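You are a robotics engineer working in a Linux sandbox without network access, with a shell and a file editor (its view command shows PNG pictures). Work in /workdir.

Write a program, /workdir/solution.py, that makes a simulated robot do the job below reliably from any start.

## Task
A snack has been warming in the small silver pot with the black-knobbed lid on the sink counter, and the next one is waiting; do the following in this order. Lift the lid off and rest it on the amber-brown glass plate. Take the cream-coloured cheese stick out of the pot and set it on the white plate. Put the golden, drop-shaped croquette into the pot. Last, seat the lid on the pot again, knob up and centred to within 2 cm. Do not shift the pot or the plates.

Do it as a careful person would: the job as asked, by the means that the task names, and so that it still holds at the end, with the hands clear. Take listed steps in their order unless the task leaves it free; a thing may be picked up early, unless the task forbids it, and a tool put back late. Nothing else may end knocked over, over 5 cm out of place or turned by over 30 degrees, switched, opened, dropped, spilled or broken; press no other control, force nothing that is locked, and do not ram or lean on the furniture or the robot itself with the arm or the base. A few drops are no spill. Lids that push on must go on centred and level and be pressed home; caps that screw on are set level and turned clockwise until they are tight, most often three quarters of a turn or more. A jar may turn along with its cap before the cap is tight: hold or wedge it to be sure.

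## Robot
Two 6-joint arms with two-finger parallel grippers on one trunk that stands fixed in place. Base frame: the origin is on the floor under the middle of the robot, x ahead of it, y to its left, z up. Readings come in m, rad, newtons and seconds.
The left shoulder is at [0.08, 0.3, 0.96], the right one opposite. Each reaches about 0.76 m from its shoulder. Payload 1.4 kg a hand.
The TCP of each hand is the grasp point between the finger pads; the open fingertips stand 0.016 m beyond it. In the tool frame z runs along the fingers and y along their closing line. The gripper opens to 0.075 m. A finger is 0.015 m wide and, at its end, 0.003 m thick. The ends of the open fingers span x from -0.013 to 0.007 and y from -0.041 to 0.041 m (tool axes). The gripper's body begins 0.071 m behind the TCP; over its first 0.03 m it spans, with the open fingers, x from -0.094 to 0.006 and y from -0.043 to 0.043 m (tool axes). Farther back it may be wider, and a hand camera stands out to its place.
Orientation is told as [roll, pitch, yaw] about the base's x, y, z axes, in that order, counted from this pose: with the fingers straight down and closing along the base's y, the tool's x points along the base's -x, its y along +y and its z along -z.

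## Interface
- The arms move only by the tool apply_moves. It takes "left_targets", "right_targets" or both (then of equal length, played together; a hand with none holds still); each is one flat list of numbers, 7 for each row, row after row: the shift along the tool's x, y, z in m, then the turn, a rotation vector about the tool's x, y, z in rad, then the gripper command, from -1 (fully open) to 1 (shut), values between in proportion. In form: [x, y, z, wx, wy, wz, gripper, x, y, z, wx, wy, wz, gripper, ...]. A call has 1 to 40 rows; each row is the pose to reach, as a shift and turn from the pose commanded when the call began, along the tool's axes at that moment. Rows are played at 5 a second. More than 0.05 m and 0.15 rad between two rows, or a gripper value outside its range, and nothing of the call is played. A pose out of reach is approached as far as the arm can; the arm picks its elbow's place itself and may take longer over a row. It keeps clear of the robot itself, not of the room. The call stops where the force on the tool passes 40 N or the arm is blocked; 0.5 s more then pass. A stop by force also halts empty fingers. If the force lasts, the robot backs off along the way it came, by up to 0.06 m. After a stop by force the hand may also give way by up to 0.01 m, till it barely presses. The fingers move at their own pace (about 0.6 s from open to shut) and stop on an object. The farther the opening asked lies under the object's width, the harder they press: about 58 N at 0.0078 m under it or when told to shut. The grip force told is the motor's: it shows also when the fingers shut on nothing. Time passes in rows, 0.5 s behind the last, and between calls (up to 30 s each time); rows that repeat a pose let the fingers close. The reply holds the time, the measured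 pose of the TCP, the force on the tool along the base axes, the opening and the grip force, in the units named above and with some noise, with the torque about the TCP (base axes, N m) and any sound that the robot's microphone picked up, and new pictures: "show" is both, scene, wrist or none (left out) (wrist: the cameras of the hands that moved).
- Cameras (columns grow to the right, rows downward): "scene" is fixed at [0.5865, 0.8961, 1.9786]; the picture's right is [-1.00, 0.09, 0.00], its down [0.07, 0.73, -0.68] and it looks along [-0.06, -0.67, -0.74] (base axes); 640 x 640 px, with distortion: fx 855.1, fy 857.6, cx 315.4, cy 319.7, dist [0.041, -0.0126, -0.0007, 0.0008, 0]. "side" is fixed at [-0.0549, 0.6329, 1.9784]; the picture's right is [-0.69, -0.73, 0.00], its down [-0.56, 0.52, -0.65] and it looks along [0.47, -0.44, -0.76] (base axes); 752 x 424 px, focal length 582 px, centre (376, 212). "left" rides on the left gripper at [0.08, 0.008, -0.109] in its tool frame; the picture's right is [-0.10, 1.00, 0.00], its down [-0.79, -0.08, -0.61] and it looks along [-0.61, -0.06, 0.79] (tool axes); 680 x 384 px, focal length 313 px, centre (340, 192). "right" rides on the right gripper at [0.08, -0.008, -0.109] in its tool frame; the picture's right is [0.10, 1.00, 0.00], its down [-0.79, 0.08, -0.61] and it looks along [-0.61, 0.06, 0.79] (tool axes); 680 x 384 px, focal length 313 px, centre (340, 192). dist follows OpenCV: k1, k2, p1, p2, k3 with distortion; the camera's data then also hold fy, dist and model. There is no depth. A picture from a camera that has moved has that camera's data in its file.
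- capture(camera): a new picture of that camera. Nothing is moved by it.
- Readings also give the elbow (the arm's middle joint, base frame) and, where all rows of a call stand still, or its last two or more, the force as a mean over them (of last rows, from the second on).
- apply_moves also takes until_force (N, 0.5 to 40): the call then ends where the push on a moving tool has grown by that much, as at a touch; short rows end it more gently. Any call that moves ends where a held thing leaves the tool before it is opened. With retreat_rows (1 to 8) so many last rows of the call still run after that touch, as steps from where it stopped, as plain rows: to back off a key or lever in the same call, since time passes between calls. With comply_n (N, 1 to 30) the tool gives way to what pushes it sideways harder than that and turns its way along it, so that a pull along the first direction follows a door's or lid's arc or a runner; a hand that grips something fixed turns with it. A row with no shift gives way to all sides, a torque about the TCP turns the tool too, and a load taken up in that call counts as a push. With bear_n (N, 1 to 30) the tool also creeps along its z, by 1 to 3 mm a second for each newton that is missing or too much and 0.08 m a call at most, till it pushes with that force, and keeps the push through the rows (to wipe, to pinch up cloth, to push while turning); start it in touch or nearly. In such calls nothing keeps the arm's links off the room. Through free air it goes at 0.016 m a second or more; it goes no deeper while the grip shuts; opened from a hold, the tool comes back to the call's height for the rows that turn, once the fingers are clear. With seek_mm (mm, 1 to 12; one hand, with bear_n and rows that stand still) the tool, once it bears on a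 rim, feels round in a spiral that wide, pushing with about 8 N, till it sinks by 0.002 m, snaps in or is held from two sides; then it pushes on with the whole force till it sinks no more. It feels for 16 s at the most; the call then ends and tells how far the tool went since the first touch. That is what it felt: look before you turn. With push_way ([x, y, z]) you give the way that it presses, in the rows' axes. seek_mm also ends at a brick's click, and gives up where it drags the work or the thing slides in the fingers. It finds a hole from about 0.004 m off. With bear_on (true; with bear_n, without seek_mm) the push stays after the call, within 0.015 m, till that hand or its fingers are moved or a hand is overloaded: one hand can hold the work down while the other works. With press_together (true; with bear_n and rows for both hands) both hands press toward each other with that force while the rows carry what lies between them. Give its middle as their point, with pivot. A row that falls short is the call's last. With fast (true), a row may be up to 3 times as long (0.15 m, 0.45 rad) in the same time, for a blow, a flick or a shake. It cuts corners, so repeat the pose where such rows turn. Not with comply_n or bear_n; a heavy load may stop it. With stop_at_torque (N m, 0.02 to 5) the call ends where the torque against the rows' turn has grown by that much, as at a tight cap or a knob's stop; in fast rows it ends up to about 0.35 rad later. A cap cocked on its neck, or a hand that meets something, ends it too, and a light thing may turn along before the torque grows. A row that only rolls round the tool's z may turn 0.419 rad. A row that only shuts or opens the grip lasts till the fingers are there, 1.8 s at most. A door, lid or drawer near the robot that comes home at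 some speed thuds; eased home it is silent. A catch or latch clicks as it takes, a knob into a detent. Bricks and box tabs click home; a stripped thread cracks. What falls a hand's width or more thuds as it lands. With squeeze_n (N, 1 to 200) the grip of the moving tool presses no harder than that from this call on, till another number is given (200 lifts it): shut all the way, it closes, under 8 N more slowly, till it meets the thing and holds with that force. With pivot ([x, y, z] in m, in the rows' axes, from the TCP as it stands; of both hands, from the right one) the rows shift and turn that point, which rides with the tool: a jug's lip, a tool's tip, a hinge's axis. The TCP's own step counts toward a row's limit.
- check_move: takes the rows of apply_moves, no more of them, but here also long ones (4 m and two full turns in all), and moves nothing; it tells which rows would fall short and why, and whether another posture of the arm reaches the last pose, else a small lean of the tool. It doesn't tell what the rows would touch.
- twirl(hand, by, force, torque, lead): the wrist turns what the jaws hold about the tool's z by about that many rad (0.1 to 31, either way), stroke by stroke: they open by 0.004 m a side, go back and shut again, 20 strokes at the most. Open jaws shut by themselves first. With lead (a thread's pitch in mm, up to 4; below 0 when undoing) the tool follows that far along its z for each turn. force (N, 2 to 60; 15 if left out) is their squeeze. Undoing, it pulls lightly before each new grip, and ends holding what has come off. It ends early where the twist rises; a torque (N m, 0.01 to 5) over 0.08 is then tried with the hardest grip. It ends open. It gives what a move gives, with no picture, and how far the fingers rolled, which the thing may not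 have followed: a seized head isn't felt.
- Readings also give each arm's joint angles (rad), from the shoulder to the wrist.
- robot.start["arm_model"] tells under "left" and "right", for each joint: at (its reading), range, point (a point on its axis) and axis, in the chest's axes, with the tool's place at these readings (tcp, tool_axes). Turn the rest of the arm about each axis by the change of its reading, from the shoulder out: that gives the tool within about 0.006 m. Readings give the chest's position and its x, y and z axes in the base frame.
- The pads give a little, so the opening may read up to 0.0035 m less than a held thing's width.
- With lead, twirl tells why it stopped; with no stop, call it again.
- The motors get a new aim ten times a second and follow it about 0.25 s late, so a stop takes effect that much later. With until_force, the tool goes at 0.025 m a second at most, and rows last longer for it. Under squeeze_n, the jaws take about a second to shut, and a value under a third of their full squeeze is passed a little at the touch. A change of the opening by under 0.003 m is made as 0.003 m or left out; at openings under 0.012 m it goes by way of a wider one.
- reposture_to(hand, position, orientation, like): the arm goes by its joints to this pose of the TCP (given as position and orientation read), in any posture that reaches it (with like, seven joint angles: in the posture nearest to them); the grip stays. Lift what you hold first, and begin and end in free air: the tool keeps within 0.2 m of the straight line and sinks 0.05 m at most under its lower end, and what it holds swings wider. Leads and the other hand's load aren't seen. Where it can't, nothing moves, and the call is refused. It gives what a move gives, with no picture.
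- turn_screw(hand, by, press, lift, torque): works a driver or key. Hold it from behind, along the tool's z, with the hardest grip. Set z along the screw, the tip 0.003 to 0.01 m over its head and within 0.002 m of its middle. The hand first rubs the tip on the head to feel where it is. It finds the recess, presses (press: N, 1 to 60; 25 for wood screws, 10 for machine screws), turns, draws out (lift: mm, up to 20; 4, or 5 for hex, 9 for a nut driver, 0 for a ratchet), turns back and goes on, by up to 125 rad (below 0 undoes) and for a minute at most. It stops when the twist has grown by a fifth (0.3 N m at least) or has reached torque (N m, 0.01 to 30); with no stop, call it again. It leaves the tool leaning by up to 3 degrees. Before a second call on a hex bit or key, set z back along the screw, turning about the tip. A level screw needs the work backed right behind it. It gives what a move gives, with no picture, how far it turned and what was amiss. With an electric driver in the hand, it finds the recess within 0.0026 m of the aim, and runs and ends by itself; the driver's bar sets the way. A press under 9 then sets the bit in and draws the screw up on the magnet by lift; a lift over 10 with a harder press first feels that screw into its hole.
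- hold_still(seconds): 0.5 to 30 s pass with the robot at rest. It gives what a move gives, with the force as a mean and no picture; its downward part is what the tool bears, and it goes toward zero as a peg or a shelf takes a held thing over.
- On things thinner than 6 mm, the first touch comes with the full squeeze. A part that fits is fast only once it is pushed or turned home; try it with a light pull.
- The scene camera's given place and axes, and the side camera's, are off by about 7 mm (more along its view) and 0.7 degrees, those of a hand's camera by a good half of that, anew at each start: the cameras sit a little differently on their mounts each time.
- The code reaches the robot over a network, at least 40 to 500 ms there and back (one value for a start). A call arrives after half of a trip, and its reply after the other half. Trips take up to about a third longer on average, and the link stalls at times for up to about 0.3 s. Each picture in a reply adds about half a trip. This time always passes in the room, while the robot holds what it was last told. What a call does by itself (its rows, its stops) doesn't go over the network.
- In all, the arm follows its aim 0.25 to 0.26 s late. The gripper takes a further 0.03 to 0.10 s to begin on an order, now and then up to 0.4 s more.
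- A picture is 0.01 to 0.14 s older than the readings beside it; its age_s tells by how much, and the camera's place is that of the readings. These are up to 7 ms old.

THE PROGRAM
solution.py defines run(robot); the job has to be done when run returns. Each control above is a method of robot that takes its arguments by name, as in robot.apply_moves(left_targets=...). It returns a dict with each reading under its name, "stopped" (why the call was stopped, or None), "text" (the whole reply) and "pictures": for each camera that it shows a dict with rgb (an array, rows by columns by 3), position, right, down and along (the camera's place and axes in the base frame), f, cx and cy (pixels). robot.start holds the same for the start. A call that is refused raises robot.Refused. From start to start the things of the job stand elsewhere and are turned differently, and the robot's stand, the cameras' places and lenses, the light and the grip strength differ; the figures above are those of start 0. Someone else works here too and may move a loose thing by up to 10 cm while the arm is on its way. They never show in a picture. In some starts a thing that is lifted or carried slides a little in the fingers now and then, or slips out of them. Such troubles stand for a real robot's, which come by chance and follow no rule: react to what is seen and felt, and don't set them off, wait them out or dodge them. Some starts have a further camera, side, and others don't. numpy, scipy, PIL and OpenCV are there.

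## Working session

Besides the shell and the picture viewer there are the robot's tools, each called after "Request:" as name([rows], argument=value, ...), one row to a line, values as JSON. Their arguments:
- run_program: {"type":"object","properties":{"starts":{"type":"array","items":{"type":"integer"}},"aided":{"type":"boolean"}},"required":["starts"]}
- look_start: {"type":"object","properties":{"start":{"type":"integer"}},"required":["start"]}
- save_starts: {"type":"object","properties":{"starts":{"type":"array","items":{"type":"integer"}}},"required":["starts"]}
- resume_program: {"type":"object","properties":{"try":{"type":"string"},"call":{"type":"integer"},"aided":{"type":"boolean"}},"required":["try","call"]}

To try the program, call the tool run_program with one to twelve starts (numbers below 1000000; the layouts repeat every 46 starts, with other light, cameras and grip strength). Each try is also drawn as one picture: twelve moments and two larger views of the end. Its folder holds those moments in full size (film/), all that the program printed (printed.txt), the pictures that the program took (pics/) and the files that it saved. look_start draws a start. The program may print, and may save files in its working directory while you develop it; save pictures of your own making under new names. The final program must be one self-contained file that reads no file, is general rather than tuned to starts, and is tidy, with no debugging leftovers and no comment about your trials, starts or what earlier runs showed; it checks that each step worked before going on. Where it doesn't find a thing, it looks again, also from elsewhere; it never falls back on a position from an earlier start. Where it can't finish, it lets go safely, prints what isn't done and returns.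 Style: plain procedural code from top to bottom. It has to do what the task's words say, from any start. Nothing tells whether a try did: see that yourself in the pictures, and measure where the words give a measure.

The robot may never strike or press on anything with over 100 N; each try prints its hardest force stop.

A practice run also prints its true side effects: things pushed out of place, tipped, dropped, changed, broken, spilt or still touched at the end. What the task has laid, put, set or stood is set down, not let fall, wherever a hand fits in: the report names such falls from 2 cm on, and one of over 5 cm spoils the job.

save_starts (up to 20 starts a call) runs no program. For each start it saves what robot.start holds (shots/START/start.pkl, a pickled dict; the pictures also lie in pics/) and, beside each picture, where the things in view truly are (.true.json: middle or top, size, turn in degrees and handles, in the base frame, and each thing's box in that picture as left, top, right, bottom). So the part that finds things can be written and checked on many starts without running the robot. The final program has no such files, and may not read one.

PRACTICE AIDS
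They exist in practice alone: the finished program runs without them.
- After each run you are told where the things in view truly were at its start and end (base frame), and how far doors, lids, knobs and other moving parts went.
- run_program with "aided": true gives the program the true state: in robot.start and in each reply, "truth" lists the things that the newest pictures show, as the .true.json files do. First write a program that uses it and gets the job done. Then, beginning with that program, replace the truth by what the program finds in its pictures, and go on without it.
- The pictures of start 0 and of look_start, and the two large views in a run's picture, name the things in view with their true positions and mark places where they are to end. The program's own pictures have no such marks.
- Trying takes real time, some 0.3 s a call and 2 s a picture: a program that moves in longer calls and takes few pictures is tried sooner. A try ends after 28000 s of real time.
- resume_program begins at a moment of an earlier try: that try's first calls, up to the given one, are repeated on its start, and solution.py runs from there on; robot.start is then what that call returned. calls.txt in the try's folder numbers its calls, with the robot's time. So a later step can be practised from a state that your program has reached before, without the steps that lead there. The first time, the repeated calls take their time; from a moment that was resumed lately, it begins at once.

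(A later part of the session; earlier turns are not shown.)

```bash
cd /workdir && cat src/70_task.py src/dev.py
```

```text
# -------------------------------------------------------------------------------------------------- task

ATTEMPTS = 8


def follow_load(arm):
    """Keep the held thing's pose up with the hand."""
    position, axes = true_pose(arm)
    arm.load.thing.centre, arm.load.thing.axes = position + axes @ arm.load.centre, axes @ arm.load.axes


def holds(arm, thing):
    return 0.6 * thing.width < arm.gap < 1.6 * thing.width


def still_there(job, arm, thing):
    """Measure the thing once more from just before it; if it barely shows over the pot's rim, go by the pot."""
    view, pot = hand_view(job, arm), job.things.pot
    offset = thing.centre - pot.centre
    by_pot = thing.snack and in_pot(job, thing.centre) and remeasure(job, view, pot)
    thing.centre = pot.centre + offset
    return remeasure(job, view, thing) or by_pot


def approach(job, arm, thing, target):
    """Bring the open fingers just before the thing, starting over if it has been moved meanwhile."""
    for again in range(4):
        before = thing.centre
        inspect(job, arm, thing)
        unmoved = again and length(thing.centre - before) < 0.01
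        grasp = plan_grasp(job, [arm], thing, target)
        if not grasp:
            raise RuntimeError(f"no way to take the {thing.name} to the {target.name}")
        arm.opening = grasp.gap
        travel(job, arm, *reachable_pose(arm, grasp.position - 0.05 * grasp.axes[:, 2], grasp.axes))
        if still_there(job, arm, thing) or unmoved:
            return grasp
    raise RuntimeError(f"the {thing.name} does not stay in its place")


def pick(job, arm, thing, target):
    """Take the thing in a way that suits the target."""
    grasp = approach(job, arm, thing, target)
    position = thing.centre + grasp.grip_at * thing.axes[:, 2] - grasp.axes @ PINCH
    shift_straight(job, arm, position + 0.002 * UP, grasp.axes)
    settle(job, arm, position)
    thing.handled = True
    set_opening(job, arm, 0.0, 10, squeeze_n=thing.squeeze)
    if not holds(arm, thing):
        raise RuntimeError(f"the fingers did not close on the {thing.name}")
    arm.load = load_of(thing, *true_pose(arm), arm.gap)
    arm.load.centre[1] = -grasp.grip_at * arm.load.axes[1, 2]
    arm.taken_at = true_pose(arm)


def squeezed_parts(load):
    """The held thing's shape; that of a soft snack is flattened to the gap between the fingers."""
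    if not load.thing.snack:
        return load.thing.parts
    body, closing = load.thing.parts[0], load.axes[1]
    flatten = np.eye(3) - max(1 - load.gap / np.ptp(body.cloud @ closing), 0) * np.outer(closing, closing)
    return [Record(**{**vars(body), "cloud": body.cloud @ flatten})]


def check_load(job, arm, target):
    """See how the thing lies in the fingers now, since it may have slid, and what shows of the target beneath it."""
    thing = arm.load.thing
    if not holds(arm, thing):
        raise RuntimeError(f"the {thing.name} is no longer held properly")
    view = hand_view(job, arm)
    follow_load(arm)
    found = find(view, squeezed_parts(arm.load), thing.centre, (0.008, 0.02), [thing.axes],
                 np.maximum(thing.slack, [0.12, 0.12, 0]))
    if found.score > LIKELY:
        thing.centre, thing.axes = found.centre, found.axes
        arm.load = load_of(thing, *true_pose(arm), arm.gap)
    if target.parts:
        view = without(view, silhouette(view, [thing.centre + thing.parts[0].cloud @ thing.axes.T]))
        found = seek(job, view, target, target.centre, (0.008, 0.006), target.upright)
        if found.score > SURE and length(found.centre - target.centre) < 0.012:
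            target.centre = found.centre


def follow_target(job, arm, target, offsets):
    """Go after the target if the cameras that stand still see it elsewhere now. Returns whether they do."""
    sightings = watch(job, arm, target, offsets, 0.13).values() if offsets else []
    if not sightings or any(length(found.centre - target.centre) < 0.01 for found in sightings):
        return False
    found = best_of(sightings)
    if found.score > SURE:
        target.centre = found.centre
    return found.score > SURE


def placing_on(job, arm, target):
    placing = plan_placing(job, arm, arm.load, target)
    if placing is None:
        raise RuntimeError(f"no way to set the {arm.load.thing.name} down as it is held")
    return placing


def lower(job, arm, position, axes):
    shift_straight(job, arm, *reachable_pose(arm, position + 0.009 * UP, axes))
    settle(job, arm, position + 0.001 * UP)


def rub_home(job, arm):
    """Bear lightly on the lid and circle it a little, so that its skirt drops into the pot's rim."""
    position, axes = arm.goal
    rows = np.arange(1, 27)
    radii = np.interp(rows, [0, 3, 14, 20, 24], [0, 0.004, 0.008, 0.008, 0])
    depths = np.interp(rows, [24, 26], [0.005, 0])
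    play(job, arm, position + radii[:, None] * level(rows * np.pi / 4) - np.outer(depths, UP),
         np.array([axes] * len(rows)))
    job.things.lid.seatings += 1


def let_go(job, arm):
    """Open the fingers just enough and take them away."""
    if arm.load:
        follow_load(arm)
    arm.load = None
    set_opening(job, arm, max(arm.opening, min(arm.gap + RELEASE_ROOM, OPEN)), 5)
    withdraw(job, arm)


def place(job, arm, target, offsets):
    """Carry the load over the target, check that both are where they should be, and set it down."""
    for _ in range(3):
        placing = placing_on(job, arm, target)
        bottom = placing.position[2] + (load_skin(arm.load) @ placing.axes[2]).min()
        lift = max(target.centre[2] + target.brim + 0.015 - bottom, 0.025)
        travel(job, arm, *reachable_pose(arm, placing.position + lift * UP, placing.axes))
        if not follow_target(job, arm, target, offsets):
            break
    check_load(job, arm, target)
    placing = placing_on(job, arm, target)
    travel(job, arm, *reachable_pose(arm, placing.position + lift * UP, placing.axes))
    lower(job, arm, placing.position, placing.axes)
    if arm.load.thing is job.things.lid and target is job.things.pot:
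        rub_home(job, arm)
    let_go(job, arm)


def rests_on(job, thing, target):
    away, tilt = length((thing.centre - target.centre)[:2]), angle_between(thing.axes[:, 2], UP)
    bottom = thing.centre[2] + (thing.skin @ thing.axes[2]).min()
    if not thing.handled or thing.lost or bottom > target.centre[2] + target.brim + 0.008:
        return False
    if thing.snack:
        return away < 0.055
    if target is not job.things.pot:
        return away < 0.03 and tilt < 0.2
    sunk = tilt < 0.03 and bottom < target.centre[2] + target.brim - 0.002
    return away < 0.012 and tilt < 0.12 and (sunk or thing.seatings >= 3)


def take_turn(job, arm):
    """Only one hand is over the counter at a time."""
    for other in job.arms:
        if other is not arm:
            park(job, other)
    return arm


def check_outcome(job, arm, thing):
    """Look where the thing has come to rest after it left the hand."""
    pot = job.things.pot
    near_pot = length((thing.centre - pot.centre)[:2]) < 0.12
    if thing is job.things.croquette and near_pot and shows_gold(inspect(job, arm, pot), pot):
        thing.centre, thing.lost = pot.centre + 0.022 * UP, False
    else:
        view = inspect(job, arm, thing)
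        if under_lid(job, pot):
            found = seek(job, view, pot, pot.centre, (0.04, 0.012), pot.upright)
            if found.score > GOOD:
                pot.centre = found.centre
    thing.unchecked = False


def move_thing(job, thing, target):
    """One attempt to bring the thing to the target or to a stopover; it ends with a look at the result."""
    pot = job.things.pot
    locate(job, [target, thing])
    if thing.unchecked:
        check_outcome(job, take_turn(job, nearest_arm(job, thing)), thing)
        if rests_on(job, thing, target):
            return
    arm, target = plan_route(job, thing, target)
    take_turn(job, arm)
    offsets = {}
    if target.parts and not under_lid(job, target):
        inspect(job, arm, target)
        offsets = {name: target.centre - seen.centre for name, seen in watch(job, arm, target, None, 0.05).items()}
    if target is not pot and not under_lid(job, pot) and length(thing.centre - pot.centre) < 0.17:
        inspect(job, arm, pot)
    pick(job, arm, thing, target)
    place(job, arm, target, offsets)
    check_outcome(job, arm, thing)


def recover(job, thing):
    """After a setback: put back what is still held, and get the hand clear."""
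    thing.unchecked = thing.handled
    for arm in job.arms:
        if arm.load and arm.gap > 0.006:
            position, axes = arm.taken_at
            travel(job, arm, *reachable_pose(arm, position + 0.02 * UP, axes))
            lower(job, arm, position, axes)
        elif arm.load:
            follow_load(arm)
            thing.centre[2], arm.load = min(thing.centre[2], COUNTER + 0.04), None
        if not arm.parked:
            let_go(job, arm)


def do_step(job, thing, target):
    """Try until the thing is seen to rest on the target. Returns whether it does."""
    for _ in range(ATTEMPTS):
        try:
            move_thing(job, thing, target)
            if rests_on(job, thing, target):
                return True
            print(f"The {thing.name} does not rest properly at the {target.name} yet.")
        except (RuntimeError, job.robot.Refused) as setback:
            print(f"Setback: {setback}.")
            for _ in range(3):
                try:
                    recover(job, thing)
                    break
                except (RuntimeError, job.robot.Refused) as setback:
                    print(f"Setback: {setback}.")
    return False


def run(robot):
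    job = Record(robot=robot, things=new_things(), arms=[new_arm(robot.start, side) for side in ("left", "right")])
    things = job.things
    steps = [(things.lid, things.amber), (things.stick, things.white), (things.croquette, things.pot),
             (things.lid, things.pot)]
    try:
        for arm in job.arms:
            raise_over_counter(job, arm)
        locate(job, [things.lid, things.amber, things.white, things.croquette])
        while steps and do_step(job, *steps[0]):
            steps.pop(0)
        for arm in job.arms:
            park(job, arm)
    except (RuntimeError, robot.Refused) as setback:
        print(f"Stopped: {setback}.")
    for thing, target in steps:
        print(f"Not done: the {thing.name} to the {target.name}.")
    if not steps:
        print("Done.")


# ================= development wrapper (never in the final file)
import pickle as _pk, traceback as _tb, sys as _sys, time as _time
np.set_printoptions(linewidth=220, precision=4, suppress=True)
_D = Record(lines=[], pics=[], finds=[], truth={}, job=None, calls=0)
def _log(*a): _D.lines.append(' '.join(str(x) for x in a))
def _who():
    f = _sys._getframe(2); n = []
    while f and f.f_code.co_name != 'run':
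        if f.f_code.co_name[0] not in '_<' and f.f_code.co_name not in ('play', 'follow', 'wrapped', 'hand_view'): n.append(f.f_code.co_name)
        f = f.f_back
    return '/'.join(n[::-1][-3:])
def _truth(r):
    T = {}
    for t in r.get('truth') or []:
        n = t['name']
        if n == 'lid': continue
        if n == 'side plate': n = 'amber' if max(t['size']) > 0.17 else 'white'
        T[{'small pot': 'pot', 'small pot lid': 'lid', 'curd cheese stick': 'stick', 'chicken croquette': 'croquette'}.get(n, n)] = t
    for n, t in T.items():
        o = _D.truth.get(n)
        if n in ('pot', 'lid', 'stick', 'croquette', 'amber', 'white') and (o is None or length(np.subtract(o['centre'], t['centre'])) > 0.0009 or abs(o['tilt'] - t['tilt']) > 0):
            _log('      TRUE', n, t['centre'], 'tilt', t['tilt'], 'yaw', t['yaw'], t.get('handles', ''))
    _D.truth.update(T); return T
class _Robot:
    def __init__(s, r): s.r = r; s.start = dict(r.start); s.Refused = r.Refused; _truth(r.start); s.start.pop('truth', None)
    def capture(s, camera):
        r = s.r.capture(camera=camera); _D.calls += 1; _log(f'#{_D.calls} pic{len(_D.pics)}', camera, _who()); T = _truth(r)
        arm = [a for a in (_D.job.arms if _D.job else []) if a.side == camera]
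        _D.pics.append(dict(camera=camera, pic=r['pictures'][camera], truth=dict(_D.truth), shown=list(T), who=_who(), arm=_pk.loads(_pk.dumps({k: v for k, v in vars(arm[0]).items() if k != 'load'})) if arm else None))
        r['pictures'][camera]['_n'] = len(_D.pics) - 1
        return r
    def apply_moves(s, **k):
        r = s.r.apply_moves(**k); _D.calls += 1; _D.last = r
        if r['stopped'] or 'out of reach' in r['text'] or 'sound' in r['text'] or 'heard' in r['text']:
            _log('   !!', r['stopped'], [l for l in r['text'].split('\n') if not l.startswith(('left_', 'right_', 'chest', 'time_s')) and 'joints allow' not in l])
        return r
    def __getattr__(s, n): return getattr(s.r, n)
_play, _find, _run, _new_view, _plan_grasp, _learn = play, find, run, new_view, plan_grasp, learn_twist
def new_view(p):
    v = _new_view(p); v.n = p.get('_n', -1); return v
def play(job, arm, positions, axes, **o):
    _D.job = job
    try: _play(job, arm, positions, axes, **o)
    finally:
        r = _D.last; p, R = true_pose(arm)
        _log(f"#{_D.calls} t={r['time_s']:.0f}", arm.side[0], _who(), len(positions), 'at', p, 'pitch %.0f' % np.degrees(np.arccos(-R[2, 2])), 'miss', (1000 * (arm.reading[0] - arm.goal[0])).round(1),
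             'lead', (1000 * (arm.command[0] - arm.goal[0])).round(1), 'F', r[arm.side + '_ft_force'], 'gap', arm.gap, r[arm.side + '_gripper_force'])
def find(view, parts, near, spread, axes, lean):
    if _time.process_time() > 240: raise SystemError('CPU guard')
    t = _time.process_time(); f = _find(view, parts, near, spread, axes, lean); f.axis = f.axes[:, 2]
    n = [k for k, th in vars(_D.job.things).items() if any(p is parts[0] for p in th.parts)] or ['fingers' if parts[0].colour == 'black' else 'other']; n = n[0]; e = ''
    if n in _D.truth:
        e = 'err', (1000 * (f.centre + {'lid': .0175, 'pot': .0375, 'croquette': .01, 'stick': 0}.get(n, -.0105) * f.axis - _D.truth[n]['centre'])).round(1)
    _log(f'    find{len(_D.finds)} pic{view.n}', _D.pics[view.n]['camera'], n, '%.2f/%.2f' % (f.score, f.shown), f.centre, 'axis', np.round(f.axis, 2), *(['yaw %.0f' % ((np.degrees(np.arctan2(f.axes[1, 0], f.axes[0, 0])) + 45) % 90 - 45)] if n == 'stick' else []), 'r%.2f' % spread[0], *e, '%.1fs' % (_time.process_time() - t))
    _D.finds.append(dict(pic=view.n, name=n, origin=view.origin, cam_axes=view.axes, free=np.packbits(view.free > .5), near=near.copy(), spread=spread, axes=axes, lean=lean, found=_pk.loads(_pk.dumps(f)), pot=None if _D.job.things.pot.centre is None else _D.job.things.pot.centre.copy(), who=_who()))
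    return f
def plan_grasp(job, arms, thing, target, *a):
    t = _time.process_time(); g = _plan_grasp(job, arms, thing, target, *a)
    if not g: return _log('    plan', thing.name, '->', target.name, 'NONE', a, '%.1fs' % (_time.process_time() - t))
    _log('    plan', thing.name, '->', target.name, g.arm.side, 'cost %.1f pitch %.0f grip %.3f' % (g.cost, np.degrees(np.arccos(-g.axes[2, 2])), g.grip_at), 'handles %.0f' % np.degrees(job.things.pot.heading), '%.1fs' % (_time.process_time() - t)); return g
def learn_twist(arm, *a):
    _learn(arm, *a); _log('    twist', arm.side, np.degrees(arm.twist).round(1))
_gold = shows_gold
def shows_gold(view, pot):
    o = silhouette(view, [pot.centre + revolve([(60, 75)])]) * view.free > 0; _log('    gold share %.3f' % colour_match(view.image[o], 'shaded gold').mean()); return _gold(view, pot)
def run(robot):
    global print
    _print = print
    def print(*a): _log('SAY', *a); _print(*a)
    try: _run(_Robot(robot)); _log('END cpu %.0f' % _time.process_time(), 't', _D.last['time_s'])
    except Exception: _log(_tb.format_exc()); _print(_tb.format_exc()[-400:])
    finally:
        open('log.txt', 'w').write('\n'.join(_D.lines) + '\n')
        for p in _D.pics: p['pic'] = dict(p['pic'], rgb=cv2.imencode('.png', p['pic']['rgb'])[1])
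        _pk.dump(dict(pics=_D.pics, finds=_D.finds), open('log.pkl', 'wb'))
```

```bash
cd /workdir && cat sec.sh lg.sh; for s in 0 5 14 31 33; do echo == $s; grep -n -E "TRUE (pot|white|amber|stick)|SAY|plan " runs/016_start$s/log.txt | cut -c1-110; done
```

```text
#!/bin/bash
# sec.sh RUN 'from-regex' 'to-regex' : compact log section incl. settle
awk -v a="$2" -v b="$3" '$0~a{f=1} f&&$0~b{exit} f' runs/$1/log.txt | grep -v -e '^#[0-9]* pic' -e ' scene \| side ' -e fingers -e twist -e inspect/travel | sed -e 's/\[ */[/g' -e 's/  */ /g' -e 's/place\///;s/move_thing\///;s/ lead \[0. 0. 0.\]//;s/ [0-9.]*s$//;s/ F \[[^]]*\]//' | cut -c1-160
#!/bin/bash
# compact log view: lg.sh RUN [from] [to]
grep -v -e '/settle' -e '^#[0-9]* pic' -e fingers runs/$1/log.txt | sed -e 's/ lead \[[^]]*\]//' -e 's/\[ */[/g' -e 's/  */ /g' | sed -n "${2:-1},${3:-999}p" | cut -c1-190
== 0
2:      TRUE amber [0.622, -0.31, 0.932] tilt 0 yaw 95.0 
3:      TRUE stick [0.615, 0.04, 0.961] tilt 0 yaw -86.0 
4:      TRUE white [0.76, 0.251, 0.934] tilt 0 yaw 116.0 
6:      TRUE pot [0.616, 0.019, 0.958] tilt 0 yaw 4.0 
21:    plan lid -> amber plate right cost 2.7 pitch 60 grip 0.036 handles 4 0.1s
43:    plan lid -> amber plate right cost 2.7 pitch 56 grip 0.036 handles 4 0.0s
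74:    plan cheese stick -> white plate left cost 3.6 pitch 60 grip 0.024 handles 4 0.4s
107:    plan cheese stick -> white plate left cost 9.0 pitch 60 grip 0.024 handles 4 0.2s
121:      TRUE stick [0.734, 0.245, 0.999] tilt 1 yaw -95.0 
122:      TRUE pot [0.616, 0.02, 0.958] tilt 0 yaw 4.0 
140:      TRUE stick [0.733, 0.247, 0.964] tilt 0 yaw -95.0 
143:    plan croquette -> pot left cost 1.8 pitch 52 grip 0.001 handles 4 2.0s
164:    plan croquette -> pot left cost 1.9 pitch 52 grip 0.001 handles 4 2.0s
198:    plan lid -> pot right cost 2.2 pitch 60 grip 0.036 handles 4 0.1s
218:    plan lid -> pot right cost 2.0 pitch 56 grip 0.036 handles 4 0.1s
228:      TRUE amber [0.622, -0.309, 0.932] tilt 0 yaw 95.0 
249:      TRUE pot [0.615, 0.021, 0.958] tilt 0 yaw 4.0 
252:SAY The lid does not rest properly at the pot yet.
253:    plan lid -> pot right cost 2.0 pitch 56 grip 0.036 handles 4 0.1s
257:    plan lid -> pot right cost 2.0 pitch 56 grip 0.036 handles 4 0.0s
282:      TRUE pot [0.618, 0.021, 0.958] tilt 0 yaw 5.0 
285:SAY The lid does not rest properly at the pot yet.
286:    plan lid -> pot right cost 2.0 pitch 56 grip 0.036 handles 4 0.1s
294:    plan lid -> pot right cost 2.0 pitch 56 grip 0.036 handles 4 0.1s
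318:      TRUE pot [0.621, 0.022, 0.958] tilt 0 yaw 6.0 
322:SAY Done.
== 5
2:      TRUE amber [0.604, -0.198, 0.932] tilt 0 yaw -107.0 
3:      TRUE stick [0.636, 0.02, 0.961] tilt 0 yaw -94.0 
4:      TRUE white [0.755, 0.264, 0.934] tilt 0 yaw -54.0 
6:      TRUE pot [0.634, 0.0, 0.958] tilt 0 yaw -4.0 
21:    plan lid -> amber plate right cost 2.9 pitch 60 grip 0.036 handles 176 0.1s
43:    plan lid -> amber plate right cost 2.9 pitch 60 grip 0.036 handles 176 0.0s
56:      TRUE stick [0.637, 0.016, 0.961] tilt 0 yaw -96.0 
57:      TRUE pot [0.634, -0.005, 0.958] tilt 0 yaw -6.0 
76:      TRUE amber [0.604, -0.197, 0.932] tilt 0 yaw -108.0 
79:    plan cheese stick -> white plate left cost 3.6 pitch 60 grip 0.024 handles 176 0.3s
108:    plan cheese stick -> white plate left cost 9.6 pitch 60 grip 0.024 handles 172 0.1s
119:      TRUE stick [0.715, 0.267, 0.994] tilt 4 yaw -92.0 
139:      TRUE stick [0.766, 0.264, 0.943] tilt 90 yaw -89.0 
140:      TRUE white [0.756, 0.264, 0.934] tilt 0 yaw -54.0 
147:    plan croquette -> pot NONE ((7, 14),) 9.4s
148:    plan croquette -> pot left cost 1.6 pitch 36 grip 0.001 handles 172 10.5s
166:    plan croquette -> pot left cost 1.7 pitch 36 grip 0.001 handles 172 20.2s
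198:      TRUE pot [0.629, -0.002, 0.958] tilt 0 yaw -8.0 
206:    plan lid -> pot right cost 2.2 pitch 60 grip 0.036 handles 172 0.1s
225:    plan lid -> pot right cost 2.0 pitch 56 grip 0.036 handles 172 0.1s
257:      TRUE pot [0.626, -0.003, 0.958] tilt 0 yaw -5.0 
261:SAY Done.
== 14
2:      TRUE amber [0.587, -0.559, 0.932] tilt 0 yaw -76.0 
3:      TRUE stick [0.602, -0.214, 0.961] tilt 0 yaw -90.0 
4:      TRUE white [0.773, -0.001, 0.934] tilt 0 yaw -126.0 
6:      TRUE pot [0.602, -0.235, 0.958] tilt 0 yaw 0.0 
21:    plan lid -> amber plate right cost 2.1 pitch 44 grip 0.036 handles 0 0.1s
43:    plan lid -> amber plate right cost 2.0 pitch 44 grip 0.036 handles 0 0.1s
71:    plan cheese stick -> white plate right cost 4.9 pitch 64 grip 0.024 handles 0 1.1s
103:    plan cheese stick -> white plate right cost 16.7 pitch 76 grip 0.031 handles 0 2.0s
113:      TRUE stick [0.725, -0.024, 0.983] tilt 2 yaw -68.0 
131:      TRUE stick [0.781, 0.002, 0.943] tilt 90 yaw -68.0 
132:      TRUE white [0.772, -0.002, 0.934] tilt 0 yaw -126.0 
142:    plan croquette -> pot right cost 1.6 pitch 28 grip 0.001 handles 0 1.7s
161:    plan croquette -> pot right cost 1.6 pitch 28 grip 0.001 handles 0 0.9s
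198:    plan lid -> pot right cost 1.6 pitch 44 grip 0.036 handles 0 0.0s
217:    plan lid -> pot right cost 1.6 pitch 44 grip 0.036 handles 0 0.0s
250:      TRUE pot [0.602, -0.234, 0.958] tilt 0 yaw 0.0 
254:SAY Done.
== 31
2:      TRUE amber [0.662, -0.285, 0.932] tilt 0 yaw 178.0 
3:      TRUE stick [0.691, -0.082, 0.961] tilt 0 yaw -88.0 
4:      TRUE white [0.819, 0.213, 0.934] tilt 0 yaw -37.0 
6:      TRUE pot [0.691, -0.103, 0.958] tilt 0 yaw 2.0 
21:    plan lid -> amber plate right cost 3.2 pitch 64 grip 0.036 handles 0 0.0s
43:    plan lid -> amber plate right cost 3.0 pitch 64 grip 0.036 handles 4 0.0s
72:    plan cheese stick -> white plate NONE ((7, 14),) 0.2s
73:    plan cheese stick -> counter right cost 5.4 pitch 64 grip 0.024 handles 4 0.1s
88:    plan cheese stick -> counter right cost 10.0 pitch 64 grip 0.024 handles 4 0.1s
99:      TRUE stick [0.642, 0.058, 0.986] tilt 8 yaw -60.0 
111:      TRUE stick [0.693, 0.088, 0.939] tilt 90 yaw -58.0 
123:SAY The cheese stick does not rest properly at the white plate yet.
124:    plan cheese stick -> white plate NONE ((7, 14),) 0.3s
125:    plan cheese stick -> white plate left cost 13.2 pitch 56 grip -0.018 handles 4 0.7s
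148:    plan cheese stick -> white plate left cost 16.2 pitch 52 grip -0.018 handles 4 0.2s
158:      TRUE stick [0.777, 0.212, 0.994] tilt 84 yaw -78.0 
177:      TRUE stick [0.78, 0.246, 0.953] tilt 106 yaw -138.0 
178:      TRUE white [0.809, 0.217, 0.934] tilt 0 yaw -34.0 
183:    plan croquette -> pot NONE ((7, 14),) 3.9s
184:    plan croquette -> pot right cost 2.1 pitch 52 grip 0.001 handles 4 12.2s
204:    plan croquette -> pot right cost 1.9 pitch 52 grip 0.001 handles 4 8.6s
233:      TRUE pot [0.69, -0.105, 0.958] tilt 0 yaw 3.0 
241:    plan lid -> pot right cost 2.5 pitch 64 grip 0.036 handles 4 0.1s
260:    plan lid -> pot right cost 2.5 pitch 64 grip 0.036 handles 4 0.0s
292:      TRUE pot [0.688, -0.108, 0.958] tilt 0 yaw 3.0 
296:SAY Done.
== 33
2:      TRUE amber [0.635, -0.346, 0.932] tilt 0 yaw -67.0 
3:      TRUE stick [0.643, -0.071, 0.961] tilt 0 yaw -85.0 
4:      TRUE white [0.668, 0.266, 0.934] tilt 0 yaw 94.0 
6:      TRUE pot [0.645, -0.091, 0.958] tilt 0 yaw 5.0 
21:    plan lid -> amber plate right cost 2.8 pitch 56 grip 0.036 handles 4 0.1s
43:    plan lid -> amber plate right cost 2.5 pitch 52 grip 0.036 handles 4 0.0s
72:      TRUE amber [0.639, -0.349, 0.932] tilt 0 yaw -64.0 
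75:    plan cheese stick -> white plate left cost 7.0 pitch 64 grip 0.024 handles 4 0.3s
107:    plan cheese stick -> white plate left cost 14.4 pitch 64 grip 0.031 handles 4 0.1s
117:      TRUE stick [0.66, 0.265, 0.985] tilt 2 yaw -53.0 
133:      TRUE stick [0.666, 0.268, 0.964] tilt 0 yaw -53.0 
136:    plan croquette -> pot NONE ((7, 14),) 8.6s
137:    plan croquette -> counter left cost 1.6 pitch 36 grip 0.001 handles 4 0.1s
142:    plan croquette -> counter left cost 1.7 pitch 32 grip 0.001 handles 4 0.2s
163:SAY The croquette does not rest properly at the pot yet.
164:    plan croquette -> pot right cost 2.0 pitch 44 grip 0.001 handles 4 6.4s
184:    plan croquette -> pot right cost 2.1 pitch 48 grip 0.001 handles 4 3.9s
211:      TRUE pot [0.641, -0.089, 0.958] tilt 0 yaw 5.0 
219:    plan lid -> pot right cost 2.1 pitch 52 grip 0.036 handles 4 0.1s
238:    plan lid -> pot right cost 2.2 pitch 52 grip 0.036 handles 4 0.1s
268:      TRUE pot [0.642, -0.087, 0.958] tilt 0 yaw 4.0 
272:SAY Done.
```

```bash
cd /workdir && ./sec.sh 016_start5 'plan cheese stick.*cost 9.6' 'plan croq'; echo; ./sec.sh 016_start14 'plan cheese stick.*cost 16.7' 'plan croq'
```

```text
 plan cheese stick -> white plate left cost 9.6 pitch 60 grip 0.024 handles 172
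#52 t=86 l pick/approach/travel 9 at [0.5907 0.0273 1.0172] pitch 60 miss [-0.9 3. 4.6] gap 0.05 0.0
 find36 pic22 left pot 0.60/0.74 [0.6395 -0.0014 0.9174] axis [-0. -0.02 1. ] r0.03 err [5.4 3. -3.1]
 find37 pic22 left stick 0.13/0.30 [0.64 0.0162 0.9595] axis [0. -0. 1.] yaw -2 r0.03 err [3. 0.2 -1.5]
#54 t=89 l pick/shift_straight 8 at [0.6349 0.019 0.9915] pitch 61 miss [-1.6 -1.4 4.5] gap 0.05 0.0
#55 t=90 l pick/settle 3 at [0.6366 0.0206 0.9909] pitch 61 miss [0. 0.2 5.9] lead [0.7 0.6 -1.8] gap 0.05 0.1
#56 t=91 l pick/settle 3 at [0.6359 0.0199 0.9872] pitch 61 miss [-0.7 -0.5 2.2] lead [0.7 0.5 -4. ] gap 0.05 0.0
#57 t=96 l pick/set_opening 10 at [0.6367 0.0194 0.9879] pitch 61 miss [0.1 -1. 2.9] lead [0.7 0.5 -4. ] gap 0.0284 1.7
#58 t=101 l travel 24 at [0.7081 0.2608 1.0234] pitch 59 miss [-3.8 -1.1 -3.8] gap 0.0284 2.1
 TRUE stick [0.715, 0.267, 0.994] tilt 4 yaw -92.0 
 find41 pic25 right white 0.85/0.86 [0.7567 0.2591 0.945 ] axis [-0.01 0.01 1. ] r0.13 err [1.8 -5. 0.5]
 find42 pic26 left other 0.71/0.70 [0.7132 0.2631 0.9945] axis [-0.02 -0.05 1. ] r0.01
 find43 pic26 left white 0.86/0.37 [0.756 0.2582 0.9453] axis [-0.02 -0. 1. ] r0.01 err [1.2 -5.8 0.8]
#63 t=104 l travel 2 at [0.7078 0.2581 1.02 ] pitch 59 miss [-3.8 -1.4 -7.5] gap 0.0284 2.5
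#64 t=106 l lower/shift_straight 4 at [0.7088 0.2589 1.0025] pitch 58 miss [-2.8 -0.6 -9. ] gap 0.0284 2.4
#65 t=107 l lower/settle 3 at [0.7098 0.2603 1.0021] pitch 58 miss [-1.6 0.6 -1.4] lead [1.2 0.3 4.4] gap 0.0284 2.3
#66 t=108 l lower/settle 3 at [0.7135 0.2593 0.9986] pitch 59 miss [2.2 -0.4 -4.9] lead [1.9 -0. 5. ] gap 0.0284 1.9
#67 t=110 l lower/settle 3 at [0.7119 0.2603 0.9995] pitch 58 miss [0.5 0.6 -4. ] lead [0.9 0.1 7.1] gap 0.0284 1.5
#68 t=111 l lower/settle 3 at [0.7112 0.2602 0.9995] pitch 58 miss [-0.2 0.6 -4. ] lead [0.7 -0.1 8.8] gap 0.0284 2.1
#69 t=114 l let_go/set_opening 5 at [0.7111 0.2589 0.9986] pitch 58 miss [-0.3 -0.7 -4.9] lead [0.7 -0.1 8.8] gap 0.0385 0.1
#70 t=117 l let_go/withdraw/shift_straight 10 at [0.6992 0.2596 1.0769] pitch 65 miss [0.1 0. 4.4] gap 0.0385 0.1
 TRUE stick [0.766, 0.264, 0.943] tilt 90 yaw -89.0 
 TRUE white [0.756, 0.264, 0.934] tilt 0 yaw -54.0 
 find44 pic27 left stick 0.23/1.00 [0.6937 0.2597 0.9584] axis [0.01 -0. 1. ] yaw -0 r0.05 err [-72.3 -4.3 15.4]
 find45 pic27 left stick 0.25/1.00 [0.693 0.2598 0.9585] axis [0. -0. 1.] yaw -0 r0.14 err [-73. -4.2 15.5]
 find46 pic27 left stick 0.74/1.00 [0.7702 0.2592 0.9435] axis [1. -0. 0.01] yaw -12 r0.14 err [4.2 -4.8 0.5]
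 find47 pic28 left stick 0.75/1.00 [0.7704 0.2594 0.9432] axis [1. -0. 0.01] yaw 41 r0.05 err [4.4 -4.6 0.2]

 plan cheese stick -> white plate right cost 16.7 pitch 76 grip 0.031 handles 0
#46 t=82 r pick/approach/travel 13 at [0.5456 -0.2203 1.0118] pitch 76 miss [0. 0.2 6.7] gap 0.0524 0.1
 find40 pic22 right pot 0.45/0.71 [0.6058 -0.2308 0.9292] axis [-0.19 0. 0.98] r0.03 err [-3.3 4.3 8. ]
 find41 pic22 right stick 0.00/0.19 [0.6137 -0.2106 0.9638] axis [-0.01 0. 1. ] yaw 1 r0.03 err [11.7 3.4 2.8]
#48 t=86 r pick/shift_straight 8 at [0.598 -0.2111 1.0068] pitch 76 miss [-2. -0.7 2.6] gap 0.0524 0.0
#49 t=87 r pick/settle 3 at [0.5989 -0.2111 1.0007] pitch 76 miss [-1.1 -0.8 -1.5] lead [0.8 0.3 -1. ] gap 0.0524 0.0
#50 t=92 r pick/set_opening 10 at [0.599 -0.2111 1.0011] pitch 76 miss [-1. -0.7 -1.1] lead [0.8 0.3 -1. ] gap 0.0291 2.8
#51 t=97 r travel 23 at [0.7225 -0.0233 1.0261] pitch 75 miss [-1.8 -3. -2.4] gap 0.029 2.1
 TRUE stick [0.725, -0.024, 0.983] tilt 2 yaw -68.0 
 find45 pic26 right other 0.68/0.63 [0.7275 -0.0179 0.9888] axis [0.02 -0.01 1. ] r0.01
 find46 pic26 right white 0.17/0.39 [0.7685 -0.002 0.9484] axis [0.23 0.04 0.97] r0.01 err [-6.9 -1.4 4.1]
#56 t=100 r travel 3 at [0.7256 -0.0229 1.0237] pitch 75 miss [0.7 -1.5 -12. ] gap 0.029 1.9
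#57 t=102 r lower/shift_straight 3 at [0.7276 -0.022 1.0204] pitch 76 miss [2.7 -0.6 0.6] gap 0.029 1.6
#58 t=103 r lower/settle 3 at [0.7258 -0.0217 1.0165] pitch 77 miss [0.9 -0.3 4.7] lead [-1.2 0.2 0.3] gap 0.0248 6.6
#59 t=104 r lower/settle 3 at [0.7263 -0.0214 1.0159] pitch 77 miss [1.4 0. 4.1] lead [-1.6 0.4 -1.7] gap 0.0248 6.7
#60 t=106 r lower/settle 3 at [0.725 -0.0213 1.0156] pitch 77 miss [0.1 0.1 3.8] lead [-2.2 0.3 -3.4] gap 0.0248 6.0
#61 t=108 r let_go/set_opening 5 at [0.7235 -0.0217 1.0128] pitch 77 miss [-1.4 -0.3 1. ] lead [-2.2 0.3 -3.4] gap 0.0347 0.2
#62 t=110 r let_go/withdraw/shift_straight 11 at [0.7129 -0.0262 1.0728] pitch 78 miss [3.4 -0.4 -13.3] gap 0.0347 0.1
 TRUE stick [0.781, 0.002, 0.943] tilt 90 yaw -68.0 
 TRUE white [0.772, -0.002, 0.934] tilt 0 yaw -126.0 
 find48 pic27 right stick 0.22/1.00 [0.7242 -0.0144 0.9765] axis [-0.02 -0.02 1. ] yaw -3 r0.05 err [-56.8 -16.4 33.5]
 find49 pic27 right stick 0.24/1.00 [0.7257 -0.0175 0.9471] axis [0. 0. 1.] yaw 19 r0.14 err [-55.3 -19.5 4.1]
 find50 pic27 right stick 0.43/1.00 [0.7793 0.0001 0.9464] axis [0.96 0.27 0.01] yaw 37 r0.14 err [-1.7 -1.9 3.4]
 find51 pic28 right stick 0.51/1.00 [0.7793 0.0006 0.9452] axis [0.95 0.3 0.01] yaw 14 r0.05 err [-1.7 -1.4 2.2]
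 find52 pic28 right stick 0.44/1.00 [0.9297 0.0603 0.9942] axis [-0. -0.01 1. ] yaw -6 r0.14 err [148.7 58.3 51.2]
 find53 pic28 right stick 0.44/1.00 [0.7805 0.0005 0.9448] axis [0.96 0.27 0.01] yaw -44 r0.14 err [-0.5 -1.5 1.8]
```

```bash
cd /workdir && ./sec.sh 016_start0 'TRUE amber .0.622, -0.309' 'SAY Done' | grep -v 'pick/' | cut -c1-150
```

```text
 TRUE amber [0.622, -0.309, 0.932] tilt 0 yaw 95.0 
 find78 pic50 left pot 0.58/0.50 [0.6055 0.0276 0.9201] axis [0.04 -0.04 1. ] r0.13 err [-9. 6.2 -0.4]
 find79 pic51 right lid 0.65/0.93 [0.6053 0.0246 1.0138] axis [0.01 0.01 1. ] r0.01 err [-0.4 6.7 12.3]
 find80 pic51 right pot 0.12/0.21 [0.6071 0.0266 0.9209] axis [0.1 0.06 0.99] r0.01 err [-5.1 8.9 0.1]
#121 t=204 r travel 2 at [0.601 0.0222 1.0552] pitch 54 miss [0.2 -1.3 -4. ] gap 0.0325 34.7
#122 t=205 r lower/shift_straight 4 at [0.6024 0.0247 1.0532] pitch 56 miss [1.2 1. 10. ] gap 0.0325 34.8
#123 t=207 r lower/settle 3 at [0.6036 0.027 1.0514] pitch 58 miss [2.3 3.3 16.2] lead [-0.5 -0.4 -3.7] gap 0.0325 35.0
#124 t=208 r lower/settle 3 at [0.6022 0.0264 1.0506] pitch 58 miss [0.9 2.6 15.4] lead [-1.4 -1.8 -4. ] gap 0.0325 34.6
#125 t=209 r lower/settle 3 at [0.6019 0.0255 1.0507] pitch 58 miss [0.6 1.7 15.4] lead [-1.8 -2.9 -4. ] gap 0.0325 34.9
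#126 t=215 r rub_home 26 at [0.604 0.0256 1.0484] pitch 57 miss [2.8 2.1 13.2] gap 0.0325 35.0
#127 t=217 r let_go/set_opening 5 at [0.6016 0.024 1.045 ] pitch 56 miss [0.6 0.6 9.8] gap 0.0425 0.0
#128 t=220 r let_go/withdraw/shift_straight 12 at [0.5913 0.0159 1.1237] pitch 60 miss [-0.3 -2.4 4.7] gap 0.0425 0.0
 TRUE lid [0.614, 0.021, 1.013] tilt 0 yaw -67.0 [[0.614, 0.021, 1.031]]
 TRUE pot [0.615, 0.021, 0.958] tilt 0 yaw 4.0 
 find81 pic52 right lid 0.58/1.00 [0.6032 0.0264 1.0011] axis [0.02 0. 1. ] r0.05 err [-10.4 5.4 5.6]
 find82 pic52 right pot 0.26/0.33 [0.6042 0.0276 0.9193] axis [-0.01 -0.02 1. ] r0.04 err [-11.3 6. -1.2]
SAY The lid does not rest properly at the pot yet.
 plan lid -> pot right cost 2.0 pitch 56 grip 0.036 handles 4
 find83 pic53 right lid 0.56/1.00 [0.6064 0.027 1.0013] axis [0.02 0. 1. ] r0.05 err [-7.2 6. 5.8]
 plan lid -> pot right cost 2.0 pitch 56 grip 0.036 handles 4
 find84 pic54 right lid 0.64/1.00 [0.6051 0.0275 1.004 ] axis [0.03 0. 1. ] r0.03 err [-8.4 6.5 8.5]
#139 t=237 r travel 3 at [0.601 0.0244 1.0431] pitch 57 miss [-0.2 0.9 -12.3] gap 0.0325 34.5
 TRUE lid [0.614, 0.02, 1.014] tilt 0 yaw -67.0 [[0.614, 0.02, 1.031]]
 find85 pic55 right lid 0.61/0.93 [0.6067 0.0278 1.0075] axis [0.02 0.01 1. ] r0.01 err [-6.9 8. 11. ]
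 find86 pic55 right pot 0.64/0.34 [0.6066 0.0268 0.9213] axis [0.08 0.05 1. ] r0.01 err [-5.4 7.8 0.7]
#141 t=239 r travel 2 at [0.6005 0.0244 1.0433] pitch 57 miss [0.9 1.4 -11.3] gap 0.0325 34.5
#142 t=240 r lower/shift_straight 4 at [0.6013 0.0254 1.0418] pitch 59 miss [1.3 2.2 3.1] gap 0.0325 35.1
#143 t=242 r lower/settle 3 at [0.601 0.0252 1.0407] pitch 60 miss [0.9 1.9 10. ] lead [-0.5 -0.9 -0.7] gap 0.0325 34.4
#144 t=243 r lower/settle 3 at [0.6016 0.0253 1.0403] pitch 61 miss [1.3 1.9 9.6] lead [-0.9 -1.7 -4. ] gap 0.0325 34.8
#145 t=244 r lower/settle 3 at [0.5998 0.0237 1.0404] pitch 61 miss [-0.5 0.4 9.7] lead [-1.5 -2.6 -4. ] gap 0.0325 34.9
#146 t=250 r rub_home 26 at [0.6011 0.025 1.0413] pitch 60 miss [0.9 1.8 10.6] gap 0.0325 34.3
#147 t=252 r let_go/set_opening 5 at [0.5984 0.0239 1.0375] pitch 59 miss [-1.6 0.8 6.8] gap 0.0425 0.1
#148 t=255 r let_go/withdraw/shift_straight 11 at [0.5611 0.003 1.0885] pitch 59 miss [3.3 2.9 -3.9] gap 0.0425 0.1
 TRUE lid [0.617, 0.021, 1.013] tilt 0 yaw -67.0 [[0.617, 0.021, 1.031]]
 TRUE croquette [0.647, 0.008, 0.952] tilt 0 yaw 122.0 
 TRUE pot [0.618, 0.021, 0.958] tilt 0 yaw 5.0 
 find87 pic56 right lid 0.60/1.00 [0.6095 0.0262 1.002 ] axis [0.02 0. 1. ] r0.05 err [-7.1 5.2 6.5]
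 find88 pic56 right pot 0.23/0.34 [0.6106 0.0273 0.9204] axis [-0.01 -0.02 1. ] r0.04 err [-7.8 5.6 -0.1]
SAY The lid does not rest properly at the pot yet.
 plan lid -> pot right cost 2.0 pitch 56 grip 0.036 handles 4
 find89 pic57 right lid 0.54/1.00 [0.6094 0.0245 1.0013] axis [0.02 0.01 1. ] r0.05 err [-7.2 3.6 5.8]
 find90 pic57 right lid 0.28/0.76 [0.7139 -0.1215 0.9327] axis [0.05 -0.06 1. ] r0.14 err [97.7 -143.5 -62.8]
 find91 pic57 right lid 0.30/0.65 [0.659 -0.1277 0.9498] axis [0.27 -0.13 0.96] r0.14 err [46.6 -150.9 -46.5]
 find92 pic57 right lid 0.36/0.69 [0.6353 -0.1129 0.9662] axis [0.42 -0.38 0.82] r0.14 err [25.7 -140.5 -32.4]
 find93 pic57 right lid 0.57/1.00 [0.6099 0.0247 1.001 ] axis [0.02 0.01 1. ] r0.07 err [-6.7 3.8 5.5]
 plan lid -> pot right cost 2.0 pitch 56 grip 0.036 handles 4
 find94 pic58 right lid 0.67/0.96 [0.6079 0.0272 1.0048] axis [0.02 0. 1. ] r0.03 err [-8.7 6.2 9.3]
#159 t=277 r travel 3 at [0.6025 0.0241 1.0441] pitch 56 miss [0.9 0.3 -12.8] gap 0.0325 34.8
 TRUE lid [0.617, 0.02, 1.014] tilt 0 yaw -67.0 [[0.617, 0.021, 1.031]]
 find95 pic59 right lid 0.60/0.93 [0.6089 0.0281 1.0083] axis [0. -0. 1.] r0.01 err [-8.1 8.1 11.8]
 find96 pic59 right pot 0.55/0.30 [0.6084 0.0272 0.9223] axis [0.08 0.05 1. ] r0.01 err [-6.6 8.1 1.6]
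#161 t=279 r travel 2 at [0.6014 0.0227 1.0515] pitch 56 miss [-0.1 -0.8 -4.6] gap 0.0325 35.1
#162 t=280 r lower/shift_straight 4 at [0.6025 0.0246 1.0421] pitch 57 miss [0.9 1. 2. ] gap 0.0325 34.2
#163 t=282 r lower/settle 3 at [0.6015 0.0249 1.0412] pitch 58 miss [-0.3 1.3 9.1] lead [-0.4 -0.4 -0.3] gap 0.0325 34.5
#164 t=283 r lower/settle 3 at [0.6018 0.0243 1.0405] pitch 58 miss [-0.1 0.6 8.4] lead [-0.3 -1. -4. ] gap 0.0325 34.8
#165 t=289 r rub_home 26 at [0.6035 0.0251 1.042 ] pitch 58 miss [1.6 1.4 9.9] gap 0.0325 34.7
#166 t=290 r let_go/set_opening 5 at [0.6015 0.0241 1.0398] pitch 57 miss [-0.2 0.5 7.7] gap 0.0425 0.0
#167 t=293 r let_go/withdraw/shift_straight 11 at [0.5647 0.0028 1.0889] pitch 57 miss [3.1 2.1 -6.7] gap 0.0425 0.0
 TRUE lid [0.619, 0.022, 1.013] tilt 0 yaw -67.0 [[0.619, 0.022, 1.031]]
 TRUE croquette [0.649, 0.009, 0.952] tilt 0 yaw 123.0 
 TRUE pot [0.621, 0.022, 0.958] tilt 0 yaw 6.0 
 find97 pic60 right lid 0.61/1.00 [0.6076 0.0279 0.9999] axis [0.02 0.01 1. ] r0.05 err [-11. 6. 4.4]
 find98 pic60 right pot 0.30/0.18 [0.6093 0.0284 0.9226] axis [-0. -0. 1.] r0.04 err [-11.7 6.4 2.1]
#170 t=300 r park/travel 14 at [0.2626 -0.2997 1.102 ] pitch 32 miss [2.5 0.3 2.1] gap 0.0747 0.1
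```

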